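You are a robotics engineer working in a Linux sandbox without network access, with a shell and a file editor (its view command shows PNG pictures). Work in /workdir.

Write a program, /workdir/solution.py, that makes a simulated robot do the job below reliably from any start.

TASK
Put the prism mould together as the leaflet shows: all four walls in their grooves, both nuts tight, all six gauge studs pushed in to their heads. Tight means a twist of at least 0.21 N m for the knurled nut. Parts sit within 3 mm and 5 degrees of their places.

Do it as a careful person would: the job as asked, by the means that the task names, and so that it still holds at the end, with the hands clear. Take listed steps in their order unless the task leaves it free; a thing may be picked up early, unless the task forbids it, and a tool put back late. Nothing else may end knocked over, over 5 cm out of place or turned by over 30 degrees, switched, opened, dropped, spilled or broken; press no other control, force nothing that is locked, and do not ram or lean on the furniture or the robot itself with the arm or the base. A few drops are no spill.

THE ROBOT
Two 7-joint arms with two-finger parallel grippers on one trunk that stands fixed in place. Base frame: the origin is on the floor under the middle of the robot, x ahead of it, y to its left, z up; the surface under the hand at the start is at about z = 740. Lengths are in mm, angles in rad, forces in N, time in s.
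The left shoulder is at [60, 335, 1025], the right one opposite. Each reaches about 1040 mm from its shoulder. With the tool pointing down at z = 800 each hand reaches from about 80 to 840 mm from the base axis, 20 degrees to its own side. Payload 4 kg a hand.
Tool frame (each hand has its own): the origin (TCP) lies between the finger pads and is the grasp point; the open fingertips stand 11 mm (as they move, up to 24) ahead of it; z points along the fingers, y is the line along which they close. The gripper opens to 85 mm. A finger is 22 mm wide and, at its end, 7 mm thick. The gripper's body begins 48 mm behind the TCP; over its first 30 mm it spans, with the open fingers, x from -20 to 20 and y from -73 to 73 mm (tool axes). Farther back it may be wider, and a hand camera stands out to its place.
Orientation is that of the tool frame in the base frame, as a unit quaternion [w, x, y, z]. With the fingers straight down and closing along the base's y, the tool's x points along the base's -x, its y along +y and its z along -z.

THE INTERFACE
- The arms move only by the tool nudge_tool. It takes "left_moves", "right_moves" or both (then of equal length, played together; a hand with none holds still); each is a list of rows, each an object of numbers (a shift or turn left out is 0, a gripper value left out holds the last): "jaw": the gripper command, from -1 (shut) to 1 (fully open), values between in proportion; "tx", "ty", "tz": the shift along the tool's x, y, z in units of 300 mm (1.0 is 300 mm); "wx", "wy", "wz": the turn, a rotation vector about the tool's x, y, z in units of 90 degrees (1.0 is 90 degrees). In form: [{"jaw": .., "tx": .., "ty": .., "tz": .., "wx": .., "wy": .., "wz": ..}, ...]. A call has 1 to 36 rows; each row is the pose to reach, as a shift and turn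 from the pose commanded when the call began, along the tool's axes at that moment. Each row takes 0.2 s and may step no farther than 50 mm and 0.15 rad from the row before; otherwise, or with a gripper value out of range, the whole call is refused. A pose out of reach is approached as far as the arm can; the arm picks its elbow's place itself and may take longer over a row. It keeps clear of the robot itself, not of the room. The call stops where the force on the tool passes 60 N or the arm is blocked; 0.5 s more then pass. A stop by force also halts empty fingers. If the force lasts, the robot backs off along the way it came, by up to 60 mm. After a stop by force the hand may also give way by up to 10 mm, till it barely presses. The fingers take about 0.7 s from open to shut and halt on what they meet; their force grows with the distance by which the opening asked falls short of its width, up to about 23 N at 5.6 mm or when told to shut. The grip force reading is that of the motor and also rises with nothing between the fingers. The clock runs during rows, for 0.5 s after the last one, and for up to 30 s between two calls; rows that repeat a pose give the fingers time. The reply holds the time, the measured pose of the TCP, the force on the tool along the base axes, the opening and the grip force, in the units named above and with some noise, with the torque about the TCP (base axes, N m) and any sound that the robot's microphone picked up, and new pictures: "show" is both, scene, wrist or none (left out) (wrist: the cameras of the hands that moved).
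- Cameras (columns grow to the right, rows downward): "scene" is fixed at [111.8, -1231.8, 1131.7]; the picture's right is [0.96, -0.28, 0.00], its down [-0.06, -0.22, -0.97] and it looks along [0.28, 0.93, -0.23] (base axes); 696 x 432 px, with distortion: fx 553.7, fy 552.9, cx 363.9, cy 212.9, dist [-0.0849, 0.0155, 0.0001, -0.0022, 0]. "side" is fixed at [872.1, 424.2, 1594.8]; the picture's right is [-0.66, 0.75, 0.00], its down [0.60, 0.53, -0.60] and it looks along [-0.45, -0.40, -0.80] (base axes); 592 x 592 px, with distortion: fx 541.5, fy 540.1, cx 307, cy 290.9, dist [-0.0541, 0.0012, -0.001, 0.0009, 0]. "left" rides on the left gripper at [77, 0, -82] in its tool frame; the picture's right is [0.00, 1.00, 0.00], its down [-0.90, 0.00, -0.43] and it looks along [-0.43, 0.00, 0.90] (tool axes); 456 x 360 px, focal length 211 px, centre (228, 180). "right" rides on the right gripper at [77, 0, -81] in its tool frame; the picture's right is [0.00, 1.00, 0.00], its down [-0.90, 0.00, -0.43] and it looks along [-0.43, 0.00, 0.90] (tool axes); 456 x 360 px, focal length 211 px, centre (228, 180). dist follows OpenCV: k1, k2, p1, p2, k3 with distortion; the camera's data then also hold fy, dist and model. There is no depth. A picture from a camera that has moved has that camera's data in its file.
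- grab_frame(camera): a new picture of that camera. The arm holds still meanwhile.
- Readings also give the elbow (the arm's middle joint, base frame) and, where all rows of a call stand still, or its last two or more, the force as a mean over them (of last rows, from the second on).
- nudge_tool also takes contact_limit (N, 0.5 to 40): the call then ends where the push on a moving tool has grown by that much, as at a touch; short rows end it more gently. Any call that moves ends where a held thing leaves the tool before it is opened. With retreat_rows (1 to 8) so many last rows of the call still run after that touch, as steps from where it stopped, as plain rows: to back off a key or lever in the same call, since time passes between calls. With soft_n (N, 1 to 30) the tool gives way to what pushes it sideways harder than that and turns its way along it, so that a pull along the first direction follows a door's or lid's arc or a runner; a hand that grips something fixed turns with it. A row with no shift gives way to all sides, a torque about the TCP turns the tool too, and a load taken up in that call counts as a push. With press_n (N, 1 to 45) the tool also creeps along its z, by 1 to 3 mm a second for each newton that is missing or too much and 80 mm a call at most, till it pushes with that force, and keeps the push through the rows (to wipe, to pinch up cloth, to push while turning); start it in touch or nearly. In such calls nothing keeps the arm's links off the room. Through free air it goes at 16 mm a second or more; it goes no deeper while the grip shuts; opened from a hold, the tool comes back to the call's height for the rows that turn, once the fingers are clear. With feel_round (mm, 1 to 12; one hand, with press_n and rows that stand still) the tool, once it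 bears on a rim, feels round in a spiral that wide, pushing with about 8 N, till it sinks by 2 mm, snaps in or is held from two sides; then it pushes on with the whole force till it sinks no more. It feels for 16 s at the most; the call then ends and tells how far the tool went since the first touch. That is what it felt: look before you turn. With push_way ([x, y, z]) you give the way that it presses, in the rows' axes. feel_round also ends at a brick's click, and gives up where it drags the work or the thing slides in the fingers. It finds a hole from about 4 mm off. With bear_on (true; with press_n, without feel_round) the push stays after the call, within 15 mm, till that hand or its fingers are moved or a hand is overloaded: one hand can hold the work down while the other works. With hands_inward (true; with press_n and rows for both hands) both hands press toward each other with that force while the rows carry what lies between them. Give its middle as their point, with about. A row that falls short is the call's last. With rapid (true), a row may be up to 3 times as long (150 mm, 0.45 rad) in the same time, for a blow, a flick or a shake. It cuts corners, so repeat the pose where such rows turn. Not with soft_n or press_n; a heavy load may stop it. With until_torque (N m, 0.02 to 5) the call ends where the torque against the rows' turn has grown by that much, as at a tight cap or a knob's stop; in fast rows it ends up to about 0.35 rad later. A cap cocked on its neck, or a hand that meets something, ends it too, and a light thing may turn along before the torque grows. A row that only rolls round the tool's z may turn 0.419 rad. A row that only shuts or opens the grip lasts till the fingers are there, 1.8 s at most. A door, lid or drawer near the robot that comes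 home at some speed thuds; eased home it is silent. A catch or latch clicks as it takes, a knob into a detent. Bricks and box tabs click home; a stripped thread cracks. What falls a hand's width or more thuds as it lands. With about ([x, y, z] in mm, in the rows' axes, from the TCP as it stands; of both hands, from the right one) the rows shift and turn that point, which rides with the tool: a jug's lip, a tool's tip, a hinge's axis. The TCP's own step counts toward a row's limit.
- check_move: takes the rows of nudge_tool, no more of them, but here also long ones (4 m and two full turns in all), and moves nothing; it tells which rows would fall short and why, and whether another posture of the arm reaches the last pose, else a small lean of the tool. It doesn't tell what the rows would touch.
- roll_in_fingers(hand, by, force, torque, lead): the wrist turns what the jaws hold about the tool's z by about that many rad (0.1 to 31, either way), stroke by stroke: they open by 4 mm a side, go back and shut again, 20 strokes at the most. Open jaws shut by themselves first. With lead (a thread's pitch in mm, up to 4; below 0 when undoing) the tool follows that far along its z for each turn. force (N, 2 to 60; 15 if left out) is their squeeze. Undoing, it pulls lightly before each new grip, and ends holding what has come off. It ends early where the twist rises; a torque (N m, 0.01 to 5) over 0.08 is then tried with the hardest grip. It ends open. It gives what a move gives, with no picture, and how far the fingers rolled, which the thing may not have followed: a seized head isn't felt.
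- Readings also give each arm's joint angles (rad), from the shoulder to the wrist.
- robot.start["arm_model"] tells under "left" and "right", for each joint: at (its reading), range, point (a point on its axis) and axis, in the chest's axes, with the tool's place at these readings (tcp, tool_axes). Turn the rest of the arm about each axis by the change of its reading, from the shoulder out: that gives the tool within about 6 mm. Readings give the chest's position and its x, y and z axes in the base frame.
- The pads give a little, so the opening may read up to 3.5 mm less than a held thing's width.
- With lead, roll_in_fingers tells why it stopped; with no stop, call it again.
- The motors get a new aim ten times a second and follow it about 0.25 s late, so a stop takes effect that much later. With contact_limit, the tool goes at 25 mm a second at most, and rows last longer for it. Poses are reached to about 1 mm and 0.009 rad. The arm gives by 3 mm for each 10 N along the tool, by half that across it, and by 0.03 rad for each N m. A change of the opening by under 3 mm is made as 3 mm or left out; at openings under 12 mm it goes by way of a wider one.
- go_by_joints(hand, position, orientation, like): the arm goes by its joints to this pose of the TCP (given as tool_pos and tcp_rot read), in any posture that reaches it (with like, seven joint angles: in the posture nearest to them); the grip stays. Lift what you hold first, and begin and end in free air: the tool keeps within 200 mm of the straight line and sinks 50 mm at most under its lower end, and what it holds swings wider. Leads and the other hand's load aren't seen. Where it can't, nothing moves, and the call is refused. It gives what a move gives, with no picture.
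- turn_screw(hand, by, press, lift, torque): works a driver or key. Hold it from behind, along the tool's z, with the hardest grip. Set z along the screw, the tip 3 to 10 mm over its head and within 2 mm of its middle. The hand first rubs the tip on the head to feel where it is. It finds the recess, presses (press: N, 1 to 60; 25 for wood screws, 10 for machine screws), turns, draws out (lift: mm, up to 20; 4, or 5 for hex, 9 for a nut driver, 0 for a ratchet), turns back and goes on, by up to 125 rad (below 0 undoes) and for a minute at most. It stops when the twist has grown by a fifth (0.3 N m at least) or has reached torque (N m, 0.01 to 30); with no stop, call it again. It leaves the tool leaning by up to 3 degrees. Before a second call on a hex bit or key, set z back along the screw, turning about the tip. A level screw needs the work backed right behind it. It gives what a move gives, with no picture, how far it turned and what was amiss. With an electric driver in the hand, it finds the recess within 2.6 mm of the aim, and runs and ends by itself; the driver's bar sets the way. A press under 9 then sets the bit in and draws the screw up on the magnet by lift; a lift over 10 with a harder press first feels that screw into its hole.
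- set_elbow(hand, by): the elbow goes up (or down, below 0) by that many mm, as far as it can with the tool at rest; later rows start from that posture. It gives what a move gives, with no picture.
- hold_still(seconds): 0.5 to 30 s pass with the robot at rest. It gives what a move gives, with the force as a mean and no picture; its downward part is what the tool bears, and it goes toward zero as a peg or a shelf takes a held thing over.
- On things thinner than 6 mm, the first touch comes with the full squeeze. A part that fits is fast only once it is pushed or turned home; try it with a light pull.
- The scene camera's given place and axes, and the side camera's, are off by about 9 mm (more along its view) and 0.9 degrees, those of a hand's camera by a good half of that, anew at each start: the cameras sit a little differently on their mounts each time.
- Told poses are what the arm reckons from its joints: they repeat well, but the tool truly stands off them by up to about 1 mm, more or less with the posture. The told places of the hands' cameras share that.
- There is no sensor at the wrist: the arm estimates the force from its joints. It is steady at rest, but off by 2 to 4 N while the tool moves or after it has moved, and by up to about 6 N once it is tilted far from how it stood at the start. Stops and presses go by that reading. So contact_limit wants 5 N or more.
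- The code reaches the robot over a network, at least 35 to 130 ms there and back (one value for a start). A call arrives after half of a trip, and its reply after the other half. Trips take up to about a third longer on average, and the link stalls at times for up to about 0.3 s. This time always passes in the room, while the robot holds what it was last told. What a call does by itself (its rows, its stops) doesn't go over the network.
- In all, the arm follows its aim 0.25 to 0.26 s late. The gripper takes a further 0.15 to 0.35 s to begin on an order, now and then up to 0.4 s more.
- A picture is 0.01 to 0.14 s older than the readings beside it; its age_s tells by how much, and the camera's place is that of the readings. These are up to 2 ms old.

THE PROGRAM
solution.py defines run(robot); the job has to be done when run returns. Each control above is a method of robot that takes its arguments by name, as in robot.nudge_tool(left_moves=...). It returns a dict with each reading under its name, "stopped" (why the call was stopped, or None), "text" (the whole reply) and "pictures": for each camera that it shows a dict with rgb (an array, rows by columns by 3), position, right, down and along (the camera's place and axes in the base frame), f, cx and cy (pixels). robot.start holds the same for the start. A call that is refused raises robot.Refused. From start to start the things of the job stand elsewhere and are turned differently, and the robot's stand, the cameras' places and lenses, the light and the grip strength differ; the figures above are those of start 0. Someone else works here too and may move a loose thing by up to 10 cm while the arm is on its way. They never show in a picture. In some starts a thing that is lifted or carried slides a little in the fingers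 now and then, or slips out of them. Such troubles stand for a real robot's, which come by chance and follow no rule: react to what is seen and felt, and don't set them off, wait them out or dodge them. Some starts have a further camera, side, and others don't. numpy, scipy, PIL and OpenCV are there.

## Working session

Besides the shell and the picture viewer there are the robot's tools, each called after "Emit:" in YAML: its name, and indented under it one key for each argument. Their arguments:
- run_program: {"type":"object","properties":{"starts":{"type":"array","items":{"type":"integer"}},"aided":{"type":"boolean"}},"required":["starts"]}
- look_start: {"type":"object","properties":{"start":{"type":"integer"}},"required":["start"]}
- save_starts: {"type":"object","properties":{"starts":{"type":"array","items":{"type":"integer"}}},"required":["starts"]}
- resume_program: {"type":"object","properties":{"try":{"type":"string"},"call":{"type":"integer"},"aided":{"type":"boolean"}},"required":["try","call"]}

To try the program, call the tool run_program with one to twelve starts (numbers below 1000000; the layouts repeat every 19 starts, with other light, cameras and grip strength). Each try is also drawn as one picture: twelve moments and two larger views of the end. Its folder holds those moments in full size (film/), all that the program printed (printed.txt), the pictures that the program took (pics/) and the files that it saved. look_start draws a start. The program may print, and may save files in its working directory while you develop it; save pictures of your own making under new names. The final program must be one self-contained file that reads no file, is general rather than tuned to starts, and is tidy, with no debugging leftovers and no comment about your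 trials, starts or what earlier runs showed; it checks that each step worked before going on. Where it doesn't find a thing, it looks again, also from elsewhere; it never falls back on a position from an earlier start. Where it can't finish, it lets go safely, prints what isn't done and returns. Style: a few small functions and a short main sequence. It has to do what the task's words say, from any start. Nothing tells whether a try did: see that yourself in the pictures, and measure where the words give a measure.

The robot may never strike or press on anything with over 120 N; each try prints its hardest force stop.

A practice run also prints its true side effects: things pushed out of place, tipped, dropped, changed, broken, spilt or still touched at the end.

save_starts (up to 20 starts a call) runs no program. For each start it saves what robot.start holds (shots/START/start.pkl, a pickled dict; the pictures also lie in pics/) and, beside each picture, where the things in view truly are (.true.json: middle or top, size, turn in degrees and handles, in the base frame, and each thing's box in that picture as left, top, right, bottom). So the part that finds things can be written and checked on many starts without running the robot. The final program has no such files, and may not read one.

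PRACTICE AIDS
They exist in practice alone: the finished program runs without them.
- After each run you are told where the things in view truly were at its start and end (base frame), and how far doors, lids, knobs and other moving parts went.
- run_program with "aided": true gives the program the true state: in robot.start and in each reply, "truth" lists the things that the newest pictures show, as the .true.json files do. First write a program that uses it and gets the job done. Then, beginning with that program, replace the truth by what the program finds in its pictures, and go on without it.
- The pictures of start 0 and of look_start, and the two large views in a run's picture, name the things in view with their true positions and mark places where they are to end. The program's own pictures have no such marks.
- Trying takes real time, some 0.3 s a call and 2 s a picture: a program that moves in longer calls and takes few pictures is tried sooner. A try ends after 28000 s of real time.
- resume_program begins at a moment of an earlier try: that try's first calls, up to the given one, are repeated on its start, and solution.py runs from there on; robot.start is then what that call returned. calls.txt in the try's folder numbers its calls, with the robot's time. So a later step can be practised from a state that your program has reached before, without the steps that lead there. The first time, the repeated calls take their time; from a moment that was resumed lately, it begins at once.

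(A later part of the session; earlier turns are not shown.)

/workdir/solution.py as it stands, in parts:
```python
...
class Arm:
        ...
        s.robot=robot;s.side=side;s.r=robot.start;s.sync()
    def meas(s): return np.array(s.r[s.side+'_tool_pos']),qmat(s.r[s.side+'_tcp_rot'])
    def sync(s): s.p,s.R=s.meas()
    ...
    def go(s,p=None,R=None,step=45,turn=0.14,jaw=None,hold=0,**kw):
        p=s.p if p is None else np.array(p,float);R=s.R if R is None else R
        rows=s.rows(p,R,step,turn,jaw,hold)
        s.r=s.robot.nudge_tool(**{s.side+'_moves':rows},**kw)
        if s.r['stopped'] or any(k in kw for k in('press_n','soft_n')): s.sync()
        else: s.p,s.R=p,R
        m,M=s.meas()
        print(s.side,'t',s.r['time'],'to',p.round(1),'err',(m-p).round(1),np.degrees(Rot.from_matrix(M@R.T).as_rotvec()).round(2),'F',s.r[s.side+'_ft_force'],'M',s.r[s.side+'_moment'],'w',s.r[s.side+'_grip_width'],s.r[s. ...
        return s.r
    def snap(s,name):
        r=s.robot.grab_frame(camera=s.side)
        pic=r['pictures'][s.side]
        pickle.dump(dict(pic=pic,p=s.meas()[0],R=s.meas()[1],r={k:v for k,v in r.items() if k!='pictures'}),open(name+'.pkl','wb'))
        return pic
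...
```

View /workdir/view/a.png

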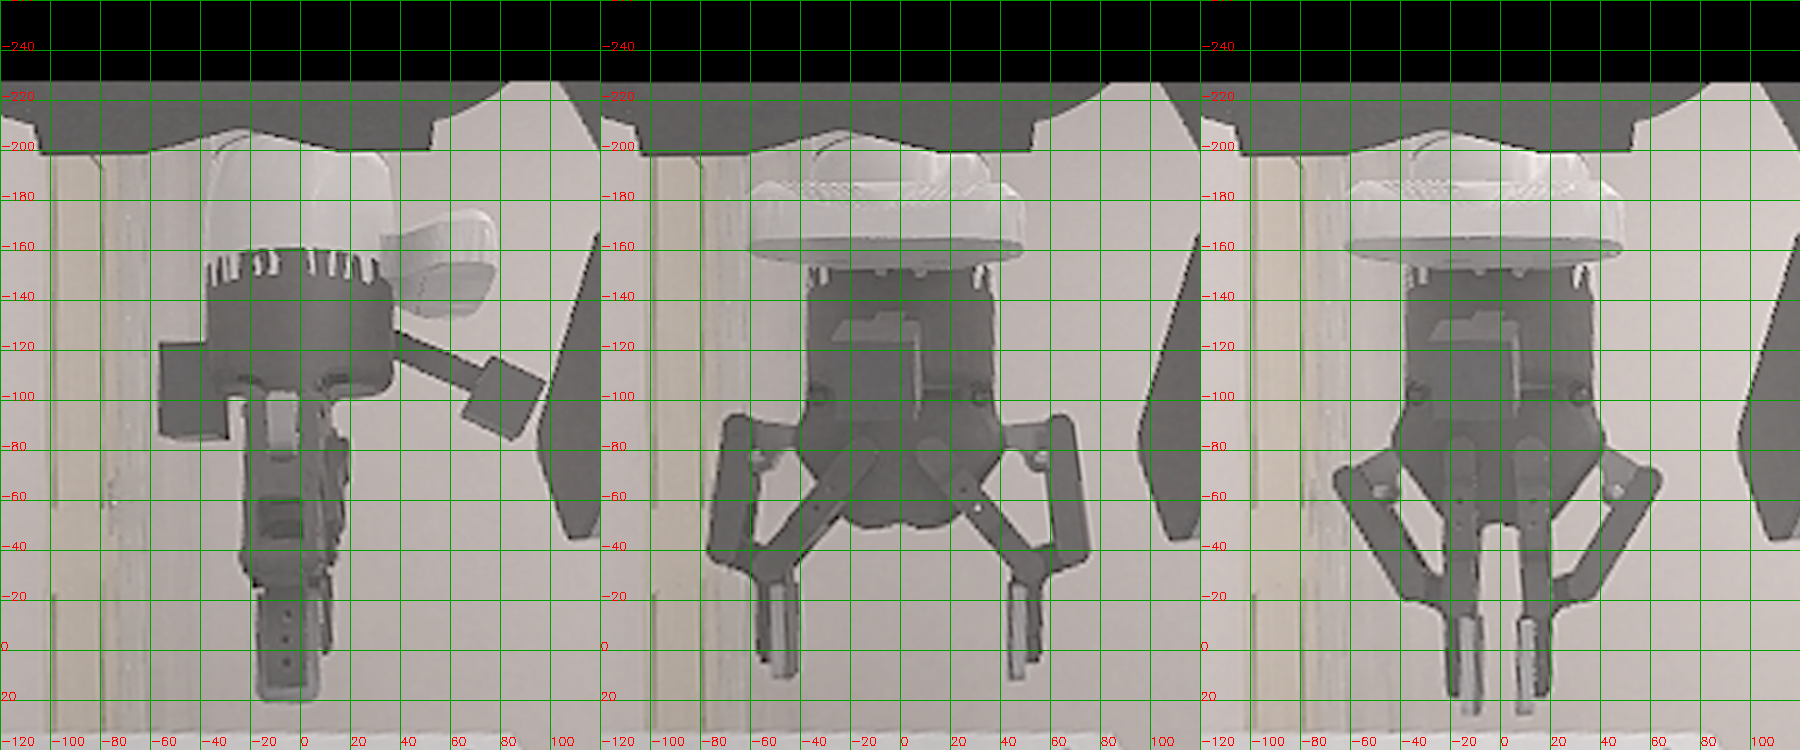

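```bash
cd /workdir
mkdir -p src; cat > src/a_frames.py <<'E'
"""Assembles the prism mould in the leaflet's order: end plates, nuts, walls, gauge studs.

Every part is found in the hand cameras' pictures by fitting its edges. Poses are 4x4
matrices in mm. Long parts lie along their own x axis and are gripped across their y axis.
"""
import itertools

import cv2
import numpy as np
from numpy.linalg import inv, norm
from scipy.ndimage import gaussian_filter1d
from scipy.spatial.transform import Rotation

TABLE = 740.0
DEG = np.pi / 180


class Trouble(Exception):
    """A step did not work out."""


# ---------------------------------------------------------------- frames

def frame(rotation=np.eye(3), position=(0, 0, 0)):
    pose = np.eye(4)
    pose[:3, :3], pose[:3, 3] = rotation, position
    return pose


def shift(x=0.0, y=0.0, z=0.0):
    return frame(position=(x, y, z))


def turn(axis, degrees):
    c, s = np.cos(degrees * DEG), np.sin(degrees * DEG)
    i, j = {"x": (1, 2), "y": (2, 0), "z": (0, 1)}[axis]
    pose = np.eye(4)
    pose[i, i], pose[i, j], pose[j, i], pose[j, j] = c, -s, s, c
    return pose


def twist(v):
    """The pose given by a shift (mm) and a rotation vector (rad)."""
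    return frame(Rotation.from_rotvec(v[3:]).as_matrix(), v[:3])


def twist_of(pose):
    return np.r_[pose[:3, 3], Rotation.from_matrix(pose[:3, :3]).as_rotvec()]


def apart(a, b):
    """Distance (mm) and angle (degrees) between two poses."""
    v = twist_of(inv(a) @ b)
    return norm(v[:3]), norm(v[3:]) / DEG


def apply(pose, points):
    return np.asarray(points, float) @ pose[:3, :3].T + pose[:3, 3]


def unit(v):
    return v / (norm(v, axis=-1, keepdims=True) + 1e-12)


def dot(a, b):
    return (a * b).sum(-1)


def spread(mm, degrees):
    """Standard deviations of a pose along and about its own axes."""
    return np.r_[np.array(mm, float), np.array(degrees, float) * DEG] + 1e-6


DOWN = turn("y", 180)


E
cat > src/b_shapes.py <<'E'
# ---------------------------------------------------------------- shapes

def circle(radius, corners=24):
    angles = np.arange(corners) * 2 * np.pi / corners
    return radius * np.c_[np.cos(angles), np.sin(angles)]


def rectangle(x, y):
    return np.array([(-x, -y), (x, -y), (x, y), (-x, y)], float)


def edge(a, b, face1, face2, inner, spacing):
    """Samples of an edge: point, direction, the two faces' normals, weight off the outline."""
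    count = max(1, int(norm(b - a) / spacing))
    return [np.r_[a + (b - a) * (k + 0.5) / count, unit(b - a), face1, face2, inner]
            for k in range(count)]


def prism(outline, low, high, axis=2, inner=1.0, ends=(0, 1), spacing=3.0):
    """Edge samples of a counter-clockwise outline drawn out along an axis."""
    def lift(uv, w):
        return np.roll(np.r_[uv, w], axis + 1)

    along = unit(np.roll(outline, -1, 0) - outline)
    out = np.c_[along[:, 1], -along[:, 0]]
    samples = []
    for i, a in enumerate(outline):
        b = outline[(i + 1) % len(outline)]
        for end in ends:
            w = (low, high)[end]
            samples += edge(lift(a, w), lift(b, w), lift(out[i], 0), lift((0, 0), 2 * end - 1),
                            inner, spacing)
        if out[i - 1] @ along[i] < 0:
            sharp = out[i - 1] @ out[i] < 0.9
            samples += edge(lift(a, low), lift(a, high), lift(out[i - 1], 0), lift(out[i], 0),
                            inner * sharp, spacing)
    return samples


def hole(centre, normal, radius):
    normal = np.array(normal, float)
    u, v = np.roll(abs(normal), 1), np.roll(abs(normal), 2)
    return [np.r_[centre + radius * (c * u + s * v), c * v - s * u, normal, normal, 1.0]
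            for c, s in circle(1, 10)]


class Shape:
    """A kind of thing: edge samples for seeing it, boxes for its bulk, and its colour."""

    def __init__(self, name, colour, samples, boxes, bevel=0.0):
        self.name, self.colour, self.bevel = name, colour, bevel
        self.samples = np.array(samples)
        self.boxes = np.array(boxes, float)
        low, high = self.boxes[0]
        grid = np.array(list(itertools.product(np.linspace(0.08, 0.92, 7), (0.3, 0.7), (0.3, 0.7))))
        self.inside = low + grid * (high - low)


GROOVES = (-75, -25, 25, 75)
GAUGE_HOLES = (-50, 0, 50)
BASE_THICKNESS = 14.0


def base_shape():
    pins = [((x - 3, y - 3, 0), (x + 3, y + 3, 55 if x * y < 0 else 20))
            for x in (-92, 92) for y in (-88, 88)]
    return Shape("base", "dark", prism(rectangle(110, 105), -BASE_THICKNESS, 0, inner=0, spacing=4),
                 [((-110, -105, -BASE_THICKNESS), (110, 105, 0))] + pins, bevel=1.8)


def plate_shape():
    notches = [(x + dx, y) for x in GROOVES[::-1]
               for dx, y in ((5.4, 8), (5.4, 3.7), (-5.4, 3.7), (-5.4, 8))]
    outline = np.array([(-102, -8), (102, -8), (102, 8)] + notches + [(-102, 8)])
    samples = prism(outline, -20, 20)
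    for sign in (-1, 1):
        for x in (-92, 92):
            samples += hole((x, 0, 20 * sign), (0, 0, sign), 3.3)
        for x in GAUGE_HOLES:
            samples += hole((x, 8 * sign, 0), (0, sign, 0), 3.2)
    cuts = [-102] + [x + dx for x in GROOVES for dx in (-5.4, 5.4)] + [102]
    lands = [((a, 0, -20), (b, 8, 20)) for a, b in zip(cuts[::2], cuts[1::2])]
    return Shape("end plate", "blue", samples, [((-102, -8, -20), (102, 3.7, 20))] + lands, bevel=0.4)


BASE = base_shape()
PLATE = plate_shape()
WALL = Shape("wall", "grey", prism(rectangle(84, 5), -20, 20), [((-84, -5, -20), (84, 5, 20))], bevel=0.4)
STUD = Shape("gauge stud", "brass",
             prism(circle(8.08, 6), -10, 10, axis=0, spacing=2)
             + prism(circle(3, 16), 10, 33, axis=0, ends=(), spacing=2),
             [((-10, -6, -6), (10, 6, 6)), ((10, -2, -2), (35, 2, 2))])
NUT = Shape("nut", "brass", prism(circle(13.8, 32), -5, 5) + hole((0, 0, 5), (0, 0, 1), 3.2),
            [((-9.7, -9.7, -5), (9.7, 9.7, 5)), ((-13, -4.5, -5), (13, 4.5, 5)),
             ((-4.5, -13, -5), (4.5, 13, 5)), ((-6, -6, -9.7), (6, 6, -5))])
LEAFLET = Shape("leaflet", "paper", prism(rectangle(215, 152), -3, 0, ends=(1,), spacing=10),
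                [((-215, -152, -3), (215, 152, 0))])


class Thing:
    def __init__(self, shape, pose):
        self.shape, self.pose = shape, pose
        self.placed = False

    @property
    def at(self):
        return self.pose[:3, 3]

    def distance(self, points):
        """How far each point is from the thing's bulk; below zero inside it."""
        local = apply(inv(self.pose), points)[:, None]
        out = np.maximum(self.shape.boxes[:, 0] - local, local - self.shape.boxes[:, 1])
        return (norm(np.maximum(out, 0), axis=2) + np.minimum(out.max(2), 0)).min(1)

    def hides(self, points, eye, margin):
        """Which points the thing, grown by the margin, covers as seen from the eye."""
        local = apply(inv(self.pose), points)[:, None]
        ray = apply(inv(self.pose), eye) - local + 1e-9
        a = (self.shape.boxes[:, 0] - margin - local) / ray
        b = (self.shape.boxes[:, 1] + margin - local) / ray
        enter, leave = np.minimum(a, b).max(2), np.maximum(a, b).min(2)
        return ((enter < leave) & (leave > 0) & (enter < 1)).any(1)


def fingertip(opening):
    """How far the fingertips stand ahead of the TCP."""
    return np.sqrt(57.15 ** 2 - (opening / 2 - 5) ** 2) - 32.5


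def hand_pieces(opening):
    """The hand as tapered blocks, each between two levels of (x range, y range, z)."""
    tip, h = fingertip(opening), opening / 2
    finger = [(11, h, h + 7, tip), (11, h, h + 8, tip - 6), (11, h, h + 14, tip - 8),
              (11, h, h + 14, tip - 37), (19.5, h, h + 33, tip - 46), (19.5, 5, 72, -85)]
    pieces = [[((-x, x), (side * a, side * b), z) for x, a, b, z in pair]
              for side in (-1, 1) for pair in zip(finger, finger[1:])]
    pieces.append([((-20, 20), (-20, 20), -48), ((-20, 20), (-42, 42), -85)])
    for xs, y, near, far in (((-57, 40), 38, -85, -125), ((60, 100), 16, -82, -120),
                             ((-40, 80), 50, -130, -180), ((-48, 48), 48, -180, -340)):
        pieces.append([(xs, (-y, y), near), (xs, (-y, y), far)])
    return [np.array([[[(x, y, z) for y in ys] for x in xs] for xs, ys, z in piece]) for piece in pieces]


def block_points(corners, spacing):
    """Points spread through a block given by its 2 x 2 x 2 corners."""
    for axis in range(3):
        a, b = np.take(corners, 0, axis), np.take(corners, 1, axis)
        steps = np.linspace(0, 1, 2 + int(norm(b - a, axis=-1).max() / spacing))
        corners = np.stack([a + (b - a) * s for s in steps], axis)
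    return corners.reshape(-1, 3)


def hand_points(opening):
    return np.vstack([block_points(piece, 7 if piece[..., 2].min() > -45 else 28)
                      for piece in hand_pieces(opening)])


E
cat > src/d_hand.py <<'E'
# ---------------------------------------------------------------- arms

UPPER_ARM, FOREARM, WRIST_TO_TCP = 420.8, 314.3, 309.5
FULL_OPENING = 85.0


def split_turn(pose):
    """A tool's orientation as a yaw (degrees) and a lean from straight down (rotation vector)."""
    axis = np.cross((0, 0, -1), pose[:3, 2])
    lean = unit(axis) * np.arccos(np.clip(-pose[2, 2], -1, 1))
    upright = Rotation.from_rotvec(-lean).as_matrix() @ pose[:3, :3]
    return np.arctan2(-upright[1, 0], -upright[0, 0]) / DEG, lean


def tool_pose(position, yaw, lean=(0, 0, 0)):
    return twist(np.r_[position, lean]) @ turn("z", yaw) @ DOWN


def between(a, b, mm=40.0, radians=0.13, windings=0, ease=False):
    """Poses from a to b in a straight line, in steps no longer than those given."""
    (yaw_a, lean_a), (yaw_b, lean_b) = split_turn(a), split_turn(b)
    swing = (yaw_b - yaw_a + 180) % 360 - 180 + 360 * windings
    count = max(norm(b[:3, 3] - a[:3, 3]) / mm, (abs(swing) * DEG + norm(lean_b - lean_a)) / radians)
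    steps = np.ones(max(1, int(np.ceil(count))))
    if ease and len(steps) > 1:
        steps = np.r_[0.4, steps, 0.4]
    return [tool_pose(a[:3, 3] + s * (b[:3, 3] - a[:3, 3]), yaw_a + s * swing, lean_a + s * (lean_b - lean_a))
            for s in np.cumsum(steps) / steps.sum()]


class Hand:
    """One arm with its gripper and camera."""

    def __init__(self, robot, side):
        self.robot, self.side = robot, side
        self.sign = 1 if side == "left" else -1
        self.shoulder = np.add(robot.start["chest position"], robot.start["arm_model"][side]["point"][1])
        self.reply = robot.start
        self.mount, self.edge_bias = CAMERA_MOUNT, 0.0
        self.offsets = []
        self.held = self.grip = None
        self.white = None
        self.first_view = self.view()

    def read(self, name):
        return np.array(self.reply[f"{self.side}_{name}"])

    def told_pose(self):
        w, x, y, z = self.read("tcp_rot")
        return frame(Rotation.from_quat([x, y, z, w]).as_matrix(), self.read("tool_pos"))

    @property
    def pose(self):
        """The tool's pose, made to agree with the told places of its camera."""
        told, offset = self.told_pose(), np.mean(self.offsets[-12:], 0)
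        return frame(twist(offset)[:3, :3] @ told[:3, :3], told[:3, 3] + offset[:3])

    @property
    def opening(self):
        return float(self.read("grip_width"))

    @property
    def force(self):
        return self.read("ft_force")

    def view(self):
        view, told = View(self, self.reply["pictures"][self.side]), self.told_pose()
        self.offsets.append(twist_of(frame(view.tool[:3, :3] @ told[:3, :3].T, view.tool[:3, 3] - told[:3, 3])))
        return view

    def nudge(self, steps, opening=None, **options):
        """Play poses given relative to the tool; tells whether they ran without a stop."""
        rows = []
        for step in steps:
            v = twist_of(step) / np.repeat([300, np.pi / 2], 3)
            rows.append(dict(zip(("tx", "ty", "tz", "wx", "wy", "wz"), v.tolist())))
            if opening is not None:
                rows[-1]["jaw"] = float(np.clip(2 * opening / FULL_OPENING - 1, -1, 1))
        self.reply = self.robot.nudge_tool(**{f"{self.side}_moves": rows}, **options)
        return not self.reply["stopped"]

    def look(self):
        self.nudge([np.eye(4)], show="wrist")
        return self.view()

    def set_opening(self, opening):
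        self.nudge([np.eye(4)] * 2, opening)

    def follow(self, path, opening=None, **options):
        """Go through poses given in the base frame; tells whether the last one was reached."""
        for chunk in np.array_split(path, -(-len(path) // 20)):
            if not self.nudge(inv(self.pose) @ chunk, opening, **options):
                return False
            distance, angle = apart(self.pose, chunk[-1])
            if distance > 6 or angle > 3:
                return False
        return True

    def move(self, target, mm=40.0, radians=0.13, **options):
        return self.follow(between(self.pose, target, mm, radians, ease=True), **options)

    def posture(self, pose):
        """With the elbow up: the shoulder's distance to the wrist, the wrist's bend and its spin."""
        axis = pose[:3, 2]
        span = pose[:3, 3] - WRIST_TO_TCP * axis - self.shoulder
        length = norm(span)
        along = span / length
        up = unit(np.array([0, 0, 1.0]) - along * along[2])
        cosine = np.clip((length ** 2 + FOREARM ** 2 - UPPER_ARM ** 2) / (2 * length * FOREARM), -1, 1)
        forearm = along * cosine - up * np.sqrt(1 - cosine ** 2)
        spin = np.arctan2(forearm @ pose[:3, 1], forearm @ pose[:3, 0])
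        return length, np.arccos(forearm @ axis), -spin

    def strain(self, pose):
        """How awkward a pose is for the arm: 0 is easy, infinite is out of reach."""
        length, bend, spin = self.posture(pose)
        if not 270 < length < 728 or not 0.25 < bend < 1.95 or abs(spin) > 2.88:
            return np.inf
        return max(0, length - 690) / 12 + max(0, abs(spin) - 2.5) * 4 + max(0, bend - 1.8) * 10

    def sweep(self, corners):
        """A path through the poses that turns the way round which the last joint allows."""
        spin = self.sign * self.read("joint angles")[6]
        path, here = [], self.pose
        for corner in corners:
            options = []
            for windings in (0, -1, 1):
                leg = between(here, corner, windings=windings, ease=True)
                spins = np.unwrap([spin] + [self.posture(pose)[2] for pose in [here] + leg])
                options.append((abs(spins[-1]), spins[-1], leg))
            _, spin, leg = min(options, key=lambda option: option[0])
            path, here = path + leg, corner
        return path


E
cat > src/c_vision.py <<'E'
# ---------------------------------------------------------------- seeing

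CAMERA_MOUNT = shift(76.8, 0, -81.5) @ turn("y", -25.47) @ turn("z", 90)


class View:
    """One picture of a hand's camera."""

    def __init__(self, hand, picture):
        self.hand, self.focal = hand, picture["f"]
        self.centre = np.array([picture["cx"], picture["cy"]]) - 0.5
        axes = Rotation.from_matrix(np.c_[picture["right"], picture["down"], picture["along"]])
        self.tool = frame(axes.as_matrix(), picture["position"]) @ inv(CAMERA_MOUNT)
        self.rgb = np.asarray(picture["rgb"], np.float32)
        self.opening = hand.opening
E
cat > build.sh <<'E'
#!/bin/bash
cd /workdir; cat src/[a-z]_*.py > solution.py
for f in "$@"; do printf '\n\n' >> solution.py; cat dev/$f.py >> solution.py; done
python3 -m py_compile solution.py
E
chmod +x build.sh
cat > dev/t_survey.py <<'E'
import pickle
LOG=[]
_view=Hand.view
def view(self):
    LOG.append(dict(side=self.side,reply={k:v for k,v in self.reply.items() if k not in('pictures','arm_model')},picture=self.reply['pictures'][self.side]))
    return _view(self)
Hand.view=view
def view_pose(hand,point,distance,yaws):
    out=unit(np.r_[(point-hand.shoulder)[:2],0])
    best=[]
    for i,yaw in enumerate(yaws):
        for tilt in(0,10,20,30,40):
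            P=tool_pose((0,0,0),yaw,np.cross((0,0,-1),out)*tilt*DEG);C=P@CAMERA_MOUNT
            P[:3,3]=point-apply(C,unit(np.array([0,-.33,1]))*distance)
            best.append((hand.strain(P)+i+tilt/10,len(best),P))
    return min(best)[2]
def run(robot):
    L,R=Hand(robot,'left'),Hand(robot,'right')
    b=np.array([t for t in robot.start['truth'] if t['name']=='mould base'][0]['centre'])-[0,0,20]
    for h in(L,R): print(h.side,h.posture(h.pose),h.read('joint angles'))
    def go(h,P):
        ok=h.follow(h.sweep([P]));print(h.side,ok,P[:3,3].round(),np.round(split_turn(P)[0]),np.round(h.posture(P),2),h.read('joint angles'),np.round(apart(h.pose,P),2))
        if not ok: print([l for l in h.reply['text'].split('\n') if not l.startswith(('left_','right_','chest'))])
    park=lambda h:tool_pose((380,h.sign*520,1060),h.sign*80)
    go(L,park(L))
    for h in(R,L):
        s=h.sign
        for p,yaw in(((460,430),90),((720,420),40),((720,130),0),((430,170),90)):
            go(h,view_pose(h,np.array([p[0],s*p[1],TABLE]),385,[s*(yaw+d) for d in(0,20,-20,40,-40)]));h.look()
        for yaw in(20,110,200,280):
            go(h,view_pose(h,b,290,[s*(yaw+d) for d in(0,20,-20,40,-40)]));h.look()
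        go(h,park(h))
    pickle.dump(dict(start={k:v for k,v in robot.start.items() if k!='pictures'},log=LOG),open('log.pkl','wb'))
E
./build.sh t_survey; python3 - <<'E'
import pickle,sys
sys.path.insert(0,'/workdir')
import solution as S,numpy as np
class Rb: pass
for s in (0,3):
    r=Rb();r.start=pickle.load(open(f'/workdir/shots/{s}/start.pkl','rb'))
    for side in('left','right'):
        h=S.Hand(r,side);print(h.posture(h.pose),h.read('joint angles'),h.offsets)
print(len(S.hand_points(20)),[len(s.samples) for s in(S.BASE,S.PLATE,S.WALL,S.STUD,S.NUT)])
E
```

```text
(np.float64(546.3196940333999), np.float64(1.3828741704654919), np.float64(2.6759263184563724)) [-0.031  0.339 -0.686  1.477  0.216  1.403  2.48 ] [array([ 4.04784651e-01, -3.41566180e-01, -1.95368051e-01, -2.05235161e-04,
       -6.01207917e-05, -1.62546965e-03])]
(np.float64(532.2699836093929), np.float64(1.2803552903710405), np.float64(-2.941482497141294)) [-0.538  0.565 -1.187  1.529  0.527  1.403  2.459] [array([-3.47924542e-01,  8.92619336e-01, -5.08254539e-02, -1.24086167e-03,
       -6.38403694e-04, -2.20342917e-03])]
(np.float64(554.2211720630031), np.float64(1.249213928236825), np.float64(3.1073706615136296)) [ 0.55   0.536  0.864  1.464 -0.41   1.33  -2.798] [array([-1.84276053e-01, -4.41969224e-01, -1.85169160e-01, -7.91708653e-04,
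       -1.92799863e-04,  1.71195722e-04])]
(np.float64(560.387639862073), np.float64(1.345508893271652), np.float64(-2.58642752794908)) [ 0.199  0.414 -0.52   1.422  0.206  1.36   2.416] [array([ 1.02308553e+00,  1.91704650e-01,  3.21832361e-01, -7.58395636e-04,
       -2.83698161e-04, -6.05304530e-04])]
1293 [440, 558, 288, 284, 170]
```

```bash
cd /workdir; sed -i '1a _log=open("dbg.txt","w")\ndef print(*a): _log.write(" ".join(map(str,a))+"\\n");_log.flush()' dev/t_survey.py; ./build.sh t_survey; rm -f dbg.txt
```

```text
(no output)
```

Emit:
run_program:
  starts: [0,2,3,4,5,7,8,12,14,16]
  aided: true

```text
start 0: the program ran to its end; ended at 79 s after 37 calls; force stops 0; side effects: none; picture: runs/004_start0/film.png
truly, at the start (base frame, mm): mould base middle [492.0, -17.0, 774.0], turned -88.0 degrees; end plate middle [552.0, -210.0, 760.0], turned 87.0 degrees; end plate middle [470.0, 179.0, 760.0], turned -90.0 degrees; mould wall middle [465.0, 327.0, 766.0], turned -92.0 degrees; mould wall middle [673.0, 160.0, 760.0], turned -119.0 degrees; mould wall middle [360.0, 302.0, 760.0], turned 78.0 degrees; mould wall middle [393.0, 131.0, 760.0], turned 178.0 degrees; gauge stud middle [365.0, -246.0, 747.0], turned -53.0 degrees; gauge stud middle [449.0, -301.0, 747.0], turned -105.0 degrees; gauge stud middle [529.0, -279.0, 747.0], turned -72.0 degrees; gauge stud middle [380.0, -312.0, 747.0], turned -55.0 degrees; gauge stud middle [483.0, -385.0, 747.0], turned -87.0 degrees; gauge stud middle [648.0, -294.0, 747.0], turned -68.0 degrees; knurled nut middle [612.0, -398.0, 747.0], turned -148.0 degrees; knurled nut middle [396.0, -456.0, 747.0], turned -120.0 degrees; wooden holder middle [540.0, 325.0, 748.0],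 turned -92.0 degrees
truly, at the end (base frame, mm): mould base middle [492.0, -17.0, 774.0], turned -88.0 degrees; end plate middle [552.0, -210.0, 760.0], turned 87.0 degrees; end plate middle [470.0, 179.0, 760.0], turned -90.0 degrees; mould wall middle [465.0, 327.0, 766.0], turned -92.0 degrees; mould wall middle [673.0, 160.0, 760.0], turned -119.0 degrees; mould wall middle [360.0, 302.0, 760.0], turned 78.0 degrees; mould wall middle [393.0, 131.0, 760.0], turned 178.0 degrees; gauge stud middle [365.0, -246.0, 747.0], turned -53.0 degrees; gauge stud middle [449.0, -301.0, 747.0], turned -105.0 degrees; gauge stud middle [529.0, -279.0, 747.0], turned -72.0 degrees; gauge stud middle [380.0, -312.0, 747.0], turned -55.0 degrees; gauge stud middle [483.0, -385.0, 747.0], turned -87.0 degrees; gauge stud middle [648.0, -294.0, 747.0], turned -68.0 degrees; knurled nut middle [612.0, -398.0, 747.0], turned -148.0 degrees; knurled nut middle [396.0, -456.0, 747.0], turned -120.0 degrees; wooden holder middle [540.0, 325.0, 748.0], turned -92.0 degrees

start 2: the program ran to its end; ended at 82 s after 37 calls; force stops 0; side effects: none; picture: runs/004_start2/film.png
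truly, at the start (base frame, mm): mould base middle [698.0, 124.0, 774.0], turned -172.0 degrees; end plate middle [562.0, -67.0, 760.0], turned 111.0 degrees; end plate middle [455.0, 207.0, 760.0], turned 6.0 degrees; mould wall middle [571.0, 420.0, 766.0], turned -91.0 degrees; mould wall middle [601.0, 302.0, 760.0], turned -178.0 degrees; mould wall middle [671.0, 418.0, 766.0], turned -91.0 degrees; mould wall middle [811.0, 382.0, 760.0], turned -122.0 degrees; gauge stud middle [521.0, -198.0, 747.0], turned -97.0 degrees; gauge stud middle [693.0, -217.0, 747.0], turned -53.0 degrees; gauge stud middle [767.0, -68.0, 747.0], turned -65.0 degrees; gauge stud middle [470.0, -181.0, 747.0], turned -100.0 degrees; gauge stud middle [597.0, -279.0, 747.0], turned -98.0 degrees; gauge stud middle [751.0, -264.0, 747.0], turned -59.0 degrees; knurled nut middle [702.0, -289.0, 747.0], turned 96.0 degrees; knurled nut middle [665.0, -341.0, 747.0], turned 157.0 degrees; wooden holder middle [646.0, 418.0, 748.0], turned -91.0 degrees
truly, at the end (base frame, mm): mould base middle [698.0, 124.0, 774.0], turned -172.0 degrees; end plate middle [562.0, -67.0, 760.0], turned 111.0 degrees; end plate middle [455.0, 207.0, 760.0], turned 6.0 degrees; mould wall middle [571.0, 420.0, 766.0], turned -91.0 degrees; mould wall middle [601.0, 302.0, 760.0], turned -178.0 degrees; mould wall middle [671.0, 418.0, 766.0], turned -91.0 degrees; mould wall middle [811.0, 382.0, 760.0], turned -122.0 degrees; gauge stud middle [521.0, -198.0, 747.0], turned -97.0 degrees; gauge stud middle [693.0, -217.0, 747.0], turned -53.0 degrees; gauge stud middle [767.0, -68.0, 747.0], turned -65.0 degrees; gauge stud middle [470.0, -181.0, 747.0], turned -100.0 degrees; gauge stud middle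 [597.0, -279.0, 747.0], turned -98.0 degrees; gauge stud middle [751.0, -264.0, 747.0], turned -59.0 degrees; knurled nut middle [702.0, -289.0, 747.0], turned 96.0 degrees; knurled nut middle [665.0, -341.0, 747.0], turned 157.0 degrees; wooden holder middle [646.0, 418.0, 748.0], turned -91.0 degrees

start 3: the program ran to its end; ended at 88 s after 38 calls; force stops 0; side effects: none; picture: runs/004_start3/film.png
truly, at the start (base frame, mm): mould base middle [543.0, 114.0, 774.0], turned 84.0 degrees; end plate middle [672.0, -59.0, 760.0], turned -83.0 degrees; end plate middle [502.0, 319.0, 760.0], turned 79.0 degrees; mould wall middle [380.0, 96.0, 760.0], turned 89.0 degrees; mould wall middle [750.0, 343.0, 760.0], turned -105.0 degrees; mould wall middle [583.0, 504.0, 766.0], turned -67.0 degrees; mould wall middle [629.0, 524.0, 766.0], turned -67.0 degrees; gauge stud middle [390.0, -77.0, 747.0], turned -85.0 degrees; gauge stud middle [507.0, -104.0, 747.0], turned -120.0 degrees; gauge stud middle [641.0, -154.0, 747.0], turned -99.0 degrees; gauge stud middle [481.0, -183.0, 747.0], turned -106.0 degrees; gauge stud middle [539.0, -234.0, 747.0], turned -66.0 degrees; gauge stud middle [641.0, -228.0, 747.0], turned -80.0 degrees; knurled nut middle [643.0, -282.0, 747.0], turned 85.0 degrees; knurled nut middle [443.0, -54.0, 747.0], turned 133.0 degrees; wooden holder middle [561.0, 494.0, 748.0], turned -67.0 degrees
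truly, at the end (base frame, mm): mould base middle [543.0, 114.0, 774.0], turned 84.0 degrees; end plate middle [672.0, -59.0, 760.0], turned -83.0 degrees; end plate middle [502.0, 319.0, 760.0], turned 79.0 degrees; mould wall middle [380.0, 96.0, 760.0], turned 89.0 degrees; mould wall middle [750.0, 343.0, 760.0], turned -105.0 degrees; mould wall middle [583.0, 504.0, 766.0], turned -67.0 degrees; mould wall middle [629.0, 524.0, 766.0], turned -67.0 degrees; gauge stud middle [390.0, -77.0, 747.0], turned -85.0 degrees; gauge stud middle [507.0, -104.0, 747.0], turned -120.0 degrees; gauge stud middle [641.0, -154.0, 747.0], turned -99.0 degrees; gauge stud middle [481.0, -183.0, 747.0], turned -106.0 degrees; gauge stud middle [539.0, -234.0, 747.0], turned -66.0 degrees; gauge stud middle [641.0, -228.0, 747.0], turned -80.0 degrees; knurled nut middle [643.0, -282.0, 747.0], turned 85.0 degrees; knurled nut middle [443.0, -54.0, 747.0], turned 133.0 degrees; wooden holder middle [561.0, 494.0, 748.0], turned -67.0 degrees

start 4: the program ran to its end; ended at 83 s after 37 calls; force stops 0; side effects: none; picture: runs/004_start4/film.png
truly, at the start (base frame, mm): mould base middle [534.0, -59.0, 774.0], turned 91.0 degrees; end plate middle [554.0, -209.0, 760.0], turned -91.0 degrees; end plate middle [634.0, 102.0, 760.0], turned -101.0 degrees; mould wall middle [364.0, 114.0, 760.0], turned 103.0 degrees; mould wall middle [555.0, 335.0, 766.0], turned -87.0 degrees; mould wall middle [434.0, 275.0, 760.0], turned -88.0 degrees; mould wall middle [589.0, 180.0, 760.0], turned 168.0 degrees; gauge stud middle [415.0, -265.0, 747.0], turned -70.0 degrees; gauge stud middle [620.0, -297.0, 747.0], turned -126.0 degrees; gauge stud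 middle [491.0, -296.0, 747.0], turned -106.0 degrees; gauge stud middle [373.0, -395.0, 747.0], turned -98.0 degrees; gauge stud middle [465.0, -401.0, 747.0], turned -91.0 degrees; gauge stud middle [563.0, -334.0, 747.0], turned -113.0 degrees; knurled nut middle [520.0, -461.0, 747.0], turned -44.0 degrees; knurled nut middle [362.0, -223.0, 747.0], turned -118.0 degrees; wooden holder middle [580.0, 336.0, 748.0], turned -87.0 degrees
truly, at the end (base frame, mm): mould base middle [534.0, -59.0, 774.0], turned 91.0 degrees; end plate middle [554.0, -209.0, 760.0], turned -91.0 degrees; end plate middle [634.0, 102.0, 760.0], turned -101.0 degrees; mould wall middle [364.0, 114.0, 760.0], turned 103.0 degrees; mould wall middle [555.0, 335.0, 766.0], turned -87.0 degrees; mould wall middle [434.0, 275.0, 760.0], turned -88.0 degrees; mould wall middle [589.0, 180.0, 760.0], turned 168.0 degrees; gauge stud middle [415.0, -265.0, 747.0], turned -70.0 degrees; gauge stud middle [620.0, -297.0, 747.0], turned -126.0 degrees; gauge stud middle [491.0, -296.0, 747.0], turned -106.0 degrees; gauge stud middle [373.0, -395.0, 747.0], turned -98.0 degrees; gauge stud middle [465.0, -401.0, 747.0], turned -91.0 degrees; gauge stud middle [563.0, -334.0, 747.0], turned -113.0 degrees; knurled nut middle [520.0, -461.0, 747.0], turned -44.0 degrees; knurled nut middle [362.0, -223.0, 747.0], turned -118.0 degrees; wooden holder middle [580.0, 336.0, 748.0], turned -87.0 degrees

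start 5: the program ran to its end; ended at 81 s after 37 calls; force stops 0; side effects: none; picture: runs/004_start5/film.png
truly, at the start (base frame, mm): mould base middle [598.0, 56.0, 774.0], turned 87.0 degrees; end plate middle [659.0, -97.0, 760.0], turned -98.0 degrees; end plate middle [730.0, 228.0, 760.0], turned 109.0 degrees; mould wall middle [541.0, 388.0, 766.0], turned -93.0 degrees; mould wall middle [461.0, 438.0, 760.0], turned -107.0 degrees; mould wall middle [640.0, 382.0, 766.0], turned -93.0 degrees; mould wall middle [831.0, 393.0, 760.0], turned -98.0 degrees; gauge stud middle [526.0, -92.0, 747.0], turned -90.0 degrees; gauge stud middle [502.0, -185.0, 747.0], turned -120.0 degrees; gauge stud middle [637.0, -205.0, 747.0], turned -55.0 degrees; gauge stud middle [471.0, -297.0, 747.0], turned -86.0 degrees; gauge stud middle [527.0, -276.0, 747.0], turned -111.0 degrees; gauge stud middle [702.0, -195.0, 747.0], turned -77.0 degrees; knurled nut middle [750.0, -190.0, 747.0], turned -113.0 degrees; knurled nut middle [475.0, -120.0, 747.0], turned 90.0 degrees; wooden holder middle [615.0, 384.0, 748.0], turned -93.0 degrees
truly, at the end (base frame, mm): mould base middle [598.0, 56.0, 774.0], turned 87.0 degrees; end plate middle [659.0, -97.0, 760.0], turned -98.0 degrees; end plate middle [730.0, 228.0, 760.0], turned 109.0 degrees; mould wall middle [541.0, 388.0, 766.0], turned -93.0 degrees; mould wall middle [461.0, 438.0, 760.0], turned -107.0 degrees; mould wall middle [640.0, 382.0, 766.0], turned -93.0 degrees; mould wall middle [831.0, 393.0, 760.0], turned -98.0 degrees; gauge stud middle [526.0, -92.0, 747.0], turned -90.0 degrees; gauge stud middle [502.0, -185.0, 747.0], turned -120.0 degrees; gauge stud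 middle [637.0, -205.0, 747.0], turned -55.0 degrees; gauge stud middle [471.0, -297.0, 747.0], turned -86.0 degrees; gauge stud middle [527.0, -276.0, 747.0], turned -111.0 degrees; gauge stud middle [702.0, -195.0, 747.0], turned -77.0 degrees; knurled nut middle [750.0, -190.0, 747.0], turned -113.0 degrees; knurled nut middle [475.0, -120.0, 747.0], turned 90.0 degrees; wooden holder middle [615.0, 384.0, 748.0], turned -93.0 degrees

start 7: the program ran to its end; ended at 81 s after 37 calls; force stops 0; side effects: none; picture: runs/004_start7/film.png
truly, at the start (base frame, mm): mould base middle [649.0, -2.0, 774.0], turned 9.0 degrees; end plate middle [470.0, -44.0, 760.0], turned -168.0 degrees; end plate middle [532.0, 166.0, 760.0], turned 87.0 degrees; mould wall middle [421.0, 286.0, 766.0], turned -87.0 degrees; mould wall middle [471.0, 289.0, 766.0], turned -87.0 degrees; mould wall middle [521.0, 292.0, 766.0], turned -87.0 degrees; mould wall middle [773.0, 313.0, 760.0], turned -102.0 degrees; gauge stud middle [437.0, -284.0, 747.0], turned -116.0 degrees; gauge stud middle [660.0, -206.0, 747.0], turned -54.0 degrees; gauge stud middle [504.0, -286.0, 747.0], turned -126.0 degrees; gauge stud middle [559.0, -268.0, 747.0], turned -75.0 degrees; gauge stud middle [644.0, -371.0, 747.0], turned -73.0 degrees; gauge stud middle [552.0, -399.0, 747.0], turned -113.0 degrees; knurled nut middle [716.0, -350.0, 747.0], turned -4.0 degrees; knurled nut middle [433.0, -227.0, 747.0], turned -103.0 degrees; wooden holder middle [496.0, 290.0, 748.0], turned -87.0 degrees
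truly, at the end (base frame, mm): mould base middle [649.0, -2.0, 774.0], turned 9.0 degrees; end plate middle [470.0, -44.0, 760.0], turned -168.0 degrees; end plate middle [532.0, 166.0, 760.0], turned 87.0 degrees; mould wall middle [421.0, 286.0, 766.0], turned -87.0 degrees; mould wall middle [471.0, 289.0, 766.0], turned -87.0 degrees; mould wall middle [521.0, 292.0, 766.0], turned -87.0 degrees; mould wall middle [773.0, 313.0, 760.0], turned -102.0 degrees; gauge stud middle [437.0, -284.0, 747.0], turned -116.0 degrees; gauge stud middle [660.0, -206.0, 747.0], turned -54.0 degrees; gauge stud middle [504.0, -286.0, 747.0], turned -126.0 degrees; gauge stud middle [559.0, -268.0, 747.0], turned -75.0 degrees; gauge stud middle [644.0, -371.0, 747.0], turned -73.0 degrees; gauge stud middle [552.0, -399.0, 747.0], turned -113.0 degrees; knurled nut middle [716.0, -350.0, 747.0], turned -4.0 degrees; knurled nut middle [433.0, -227.0, 747.0], turned -103.0 degrees; wooden holder middle [496.0, 290.0, 748.0], turned -87.0 degrees

start 8: the program ran to its end; ended at 81 s after 37 calls; force stops 0; side effects: none; picture: runs/004_start8/film.png
truly, at the start (base frame, mm): mould base middle [640.0, -39.0, 774.0], turned -90.0 degrees; end plate middle [473.0, -215.0, 760.0], turned 8.0 degrees; end plate middle [690.0, 160.0, 760.0], turned 79.0 degrees; mould wall middle [468.0, 275.0, 760.0], turned 77.0 degrees; mould wall middle [479.0, 90.0, 760.0], turned -80.0 degrees; mould wall middle [638.0, 310.0, 766.0], turned -91.0 degrees; mould wall middle [842.0, 330.0, 760.0], turned -66.0 degrees; gauge stud middle [532.0, -216.0, 747.0], turned -73.0 degrees; gauge stud middle [609.0, -294.0, 747.0], turned -89.0 degrees; gauge stud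 middle [722.0, -259.0, 747.0], turned -67.0 degrees; gauge stud middle [573.0, -265.0, 747.0], turned -91.0 degrees; gauge stud middle [473.0, -374.0, 747.0], turned -109.0 degrees; gauge stud middle [603.0, -403.0, 747.0], turned -82.0 degrees; knurled nut middle [862.0, -438.0, 747.0], turned 20.0 degrees; knurled nut middle [752.0, -196.0, 747.0], turned -155.0 degrees; wooden holder middle [613.0, 311.0, 748.0], turned -91.0 degrees
truly, at the end (base frame, mm): mould base middle [640.0, -39.0, 774.0], turned -90.0 degrees; end plate middle [473.0, -215.0, 760.0], turned 8.0 degrees; end plate middle [690.0, 160.0, 760.0], turned 79.0 degrees; mould wall middle [468.0, 275.0, 760.0], turned 77.0 degrees; mould wall middle [479.0, 90.0, 760.0], turned -80.0 degrees; mould wall middle [638.0, 310.0, 766.0], turned -91.0 degrees; mould wall middle [842.0, 330.0, 760.0], turned -66.0 degrees; gauge stud middle [532.0, -216.0, 747.0], turned -73.0 degrees; gauge stud middle [609.0, -294.0, 747.0], turned -89.0 degrees; gauge stud middle [722.0, -259.0, 747.0], turned -67.0 degrees; gauge stud middle [573.0, -265.0, 747.0], turned -91.0 degrees; gauge stud middle [473.0, -374.0, 747.0], turned -109.0 degrees; gauge stud middle [603.0, -403.0, 747.0], turned -82.0 degrees; knurled nut middle [862.0, -438.0, 747.0], turned 20.0 degrees; knurled nut middle [752.0, -196.0, 747.0], turned -155.0 degrees; wooden holder middle [613.0, 311.0, 748.0], turned -91.0 degrees

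start 12: the program ran to its end; ended at 81 s after 37 calls; force stops 0; side effects: none; picture: runs/004_start12/film.png
truly, at the start (base frame, mm): mould base middle [612.0, 142.0, 774.0], turned -91.0 degrees; end plate middle [712.0, -62.0, 760.0], turned -42.0 degrees; end plate middle [451.0, 130.0, 760.0], turned -1.0 degrees; mould wall middle [562.0, 303.0, 760.0], turned 164.0 degrees; mould wall middle [719.0, 355.0, 760.0], turned -102.0 degrees; mould wall middle [552.0, 453.0, 766.0], turned -99.0 degrees; mould wall middle [601.0, 444.0, 766.0], turned -99.0 degrees; gauge stud middle [399.0, -30.0, 747.0], turned -100.0 degrees; gauge stud middle [511.0, -125.0, 747.0], turned -88.0 degrees; gauge stud middle [601.0, -133.0, 747.0], turned -109.0 degrees; gauge stud middle [414.0, -240.0, 747.0], turned -60.0 degrees; gauge stud middle [431.0, -176.0, 747.0], turned -87.0 degrees; gauge stud middle [692.0, -229.0, 747.0], turned -101.0 degrees; knurled nut middle [462.0, -15.0, 747.0], turned 57.0 degrees; knurled nut middle [415.0, -93.0, 747.0], turned 86.0 degrees; wooden holder middle [527.0, 457.0, 748.0], turned -99.0 degrees
truly, at the end (base frame, mm): mould base middle [612.0, 142.0, 774.0], turned -91.0 degrees; end plate middle [712.0, -62.0, 760.0], turned -42.0 degrees; end plate middle [451.0, 130.0, 760.0], turned -1.0 degrees; mould wall middle [562.0, 303.0, 760.0], turned 164.0 degrees; mould wall middle [719.0, 355.0, 760.0], turned -102.0 degrees; mould wall middle [552.0, 453.0, 766.0], turned -99.0 degrees; mould wall middle [601.0, 444.0, 766.0], turned -99.0 degrees; gauge stud middle [399.0, -30.0, 747.0], turned -100.0 degrees; gauge stud middle [511.0, -125.0, 747.0], turned -88.0 degrees; gauge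 stud middle [601.0, -133.0, 747.0], turned -109.0 degrees; gauge stud middle [414.0, -240.0, 747.0], turned -60.0 degrees; gauge stud middle [431.0, -176.0, 747.0], turned -87.0 degrees; gauge stud middle [692.0, -229.0, 747.0], turned -101.0 degrees; knurled nut middle [462.0, -15.0, 747.0], turned 57.0 degrees; knurled nut middle [415.0, -93.0, 747.0], turned 86.0 degrees; wooden holder middle [527.0, 457.0, 748.0], turned -99.0 degrees

start 14: the program ran to its end; ended at 79 s after 37 calls; force stops 0; side effects: none; picture: runs/004_start14/film.png
truly, at the start (base frame, mm): mould base middle [525.0, 36.0, 774.0], turned -90.0 degrees; end plate middle [741.0, -12.0, 760.0], turned 173.0 degrees; end plate middle [547.0, 213.0, 760.0], turned 90.0 degrees; mould wall middle [602.0, 332.0, 766.0], turned -73.0 degrees; mould wall middle [650.0, 347.0, 766.0], turned -73.0 degrees; mould wall middle [477.0, 369.0, 760.0], turned -64.0 degrees; mould wall middle [686.0, 81.0, 760.0], turned 93.0 degrees; gauge stud middle [397.0, -126.0, 747.0], turned -113.0 degrees; gauge stud middle [537.0, -225.0, 747.0], turned -92.0 degrees; gauge stud middle [624.0, -197.0, 747.0], turned -115.0 degrees; gauge stud middle [434.0, -351.0, 747.0], turned -91.0 degrees; gauge stud middle [490.0, -340.0, 747.0], turned -111.0 degrees; gauge stud middle [663.0, -280.0, 747.0], turned -68.0 degrees; knurled nut middle [688.0, -214.0, 747.0], turned -172.0 degrees; knurled nut middle [566.0, -163.0, 747.0], turned -96.0 degrees; wooden holder middle [674.0, 355.0, 748.0], turned -73.0 degrees
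truly, at the end (base frame, mm): mould base middle [525.0, 36.0, 774.0], turned -90.0 degrees; end plate middle [741.0, -12.0, 760.0], turned 173.0 degrees; end plate middle [547.0, 213.0, 760.0], turned 90.0 degrees; mould wall middle [602.0, 332.0, 766.0], turned -73.0 degrees; mould wall middle [650.0, 347.0, 766.0], turned -73.0 degrees; mould wall middle [477.0, 369.0, 760.0], turned -64.0 degrees; mould wall middle [686.0, 81.0, 760.0], turned 93.0 degrees; gauge stud middle [397.0, -126.0, 747.0], turned -113.0 degrees; gauge stud middle [537.0, -225.0, 747.0], turned -92.0 degrees; gauge stud middle [624.0, -197.0, 747.0], turned -115.0 degrees; gauge stud middle [434.0, -351.0, 747.0], turned -91.0 degrees; gauge stud middle [490.0, -340.0, 747.0], turned -111.0 degrees; gauge stud middle [663.0, -280.0, 747.0], turned -68.0 degrees; knurled nut middle [688.0, -214.0, 747.0], turned -172.0 degrees; knurled nut middle [566.0, -163.0, 747.0], turned -96.0 degrees

start 16: the program ran to its end; ended at 83 s after 37 calls; force stops 0; side effects: none; picture: runs/004_start16/film.png
truly, at the start (base frame, mm): mould base middle [611.0, 23.0, 774.0], turned 95.0 degrees; end plate middle [352.0, -15.0, 760.0], turned 177.0 degrees; end plate middle [358.0, 265.0, 760.0], turned -19.0 degrees; mould wall middle [443.0, 350.0, 766.0], turned -90.0 degrees; mould wall middle [493.0, 350.0, 766.0], turned -90.0 degrees; mould wall middle [707.0, 360.0, 760.0], turned 96.0 degrees; mould wall middle [586.0, 209.0, 760.0], turned -166.0 degrees; gauge stud middle [417.0, -207.0, 747.0], turned -109.0 degrees; gauge stud middle [481.0, -155.0, 747.0], turned -105.0 degrees; gauge stud middle [640.0, -133.0, 747.0], turned -87.0 degrees; gauge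 stud middle [510.0, -252.0, 747.0], turned -106.0 degrees; gauge stud middle [373.0, -326.0, 747.0], turned -123.0 degrees; gauge stud middle [434.0, -313.0, 747.0], turned -123.0 degrees; knurled nut middle [444.0, -404.0, 747.0], turned 153.0 degrees; knurled nut middle [454.0, -77.0, 747.0], turned -69.0 degrees; wooden holder middle [518.0, 350.0, 748.0], turned -90.0 degrees
truly, at the end (base frame, mm): mould base middle [611.0, 23.0, 774.0], turned 95.0 degrees; end plate middle [352.0, -15.0, 760.0], turned 177.0 degrees; end plate middle [358.0, 265.0, 760.0], turned -19.0 degrees; mould wall middle [443.0, 350.0, 766.0], turned -90.0 degrees; mould wall middle [493.0, 350.0, 766.0], turned -90.0 degrees; mould wall middle [707.0, 360.0, 760.0], turned 96.0 degrees; mould wall middle [586.0, 209.0, 760.0], turned -166.0 degrees; gauge stud middle [417.0, -207.0, 747.0], turned -109.0 degrees; gauge stud middle [481.0, -155.0, 747.0], turned -105.0 degrees; gauge stud middle [640.0, -133.0, 747.0], turned -87.0 degrees; gauge stud middle [510.0, -252.0, 747.0], turned -106.0 degrees; gauge stud middle [373.0, -326.0, 747.0], turned -123.0 degrees; gauge stud middle [434.0, -313.0, 747.0], turned -123.0 degrees; knurled nut middle [444.0, -404.0, 747.0], turned 153.0 degrees; knurled nut middle [454.0, -77.0, 747.0], turned -69.0 degrees; wooden holder middle [518.0, 350.0, 748.0], turned -90.0 degrees
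```

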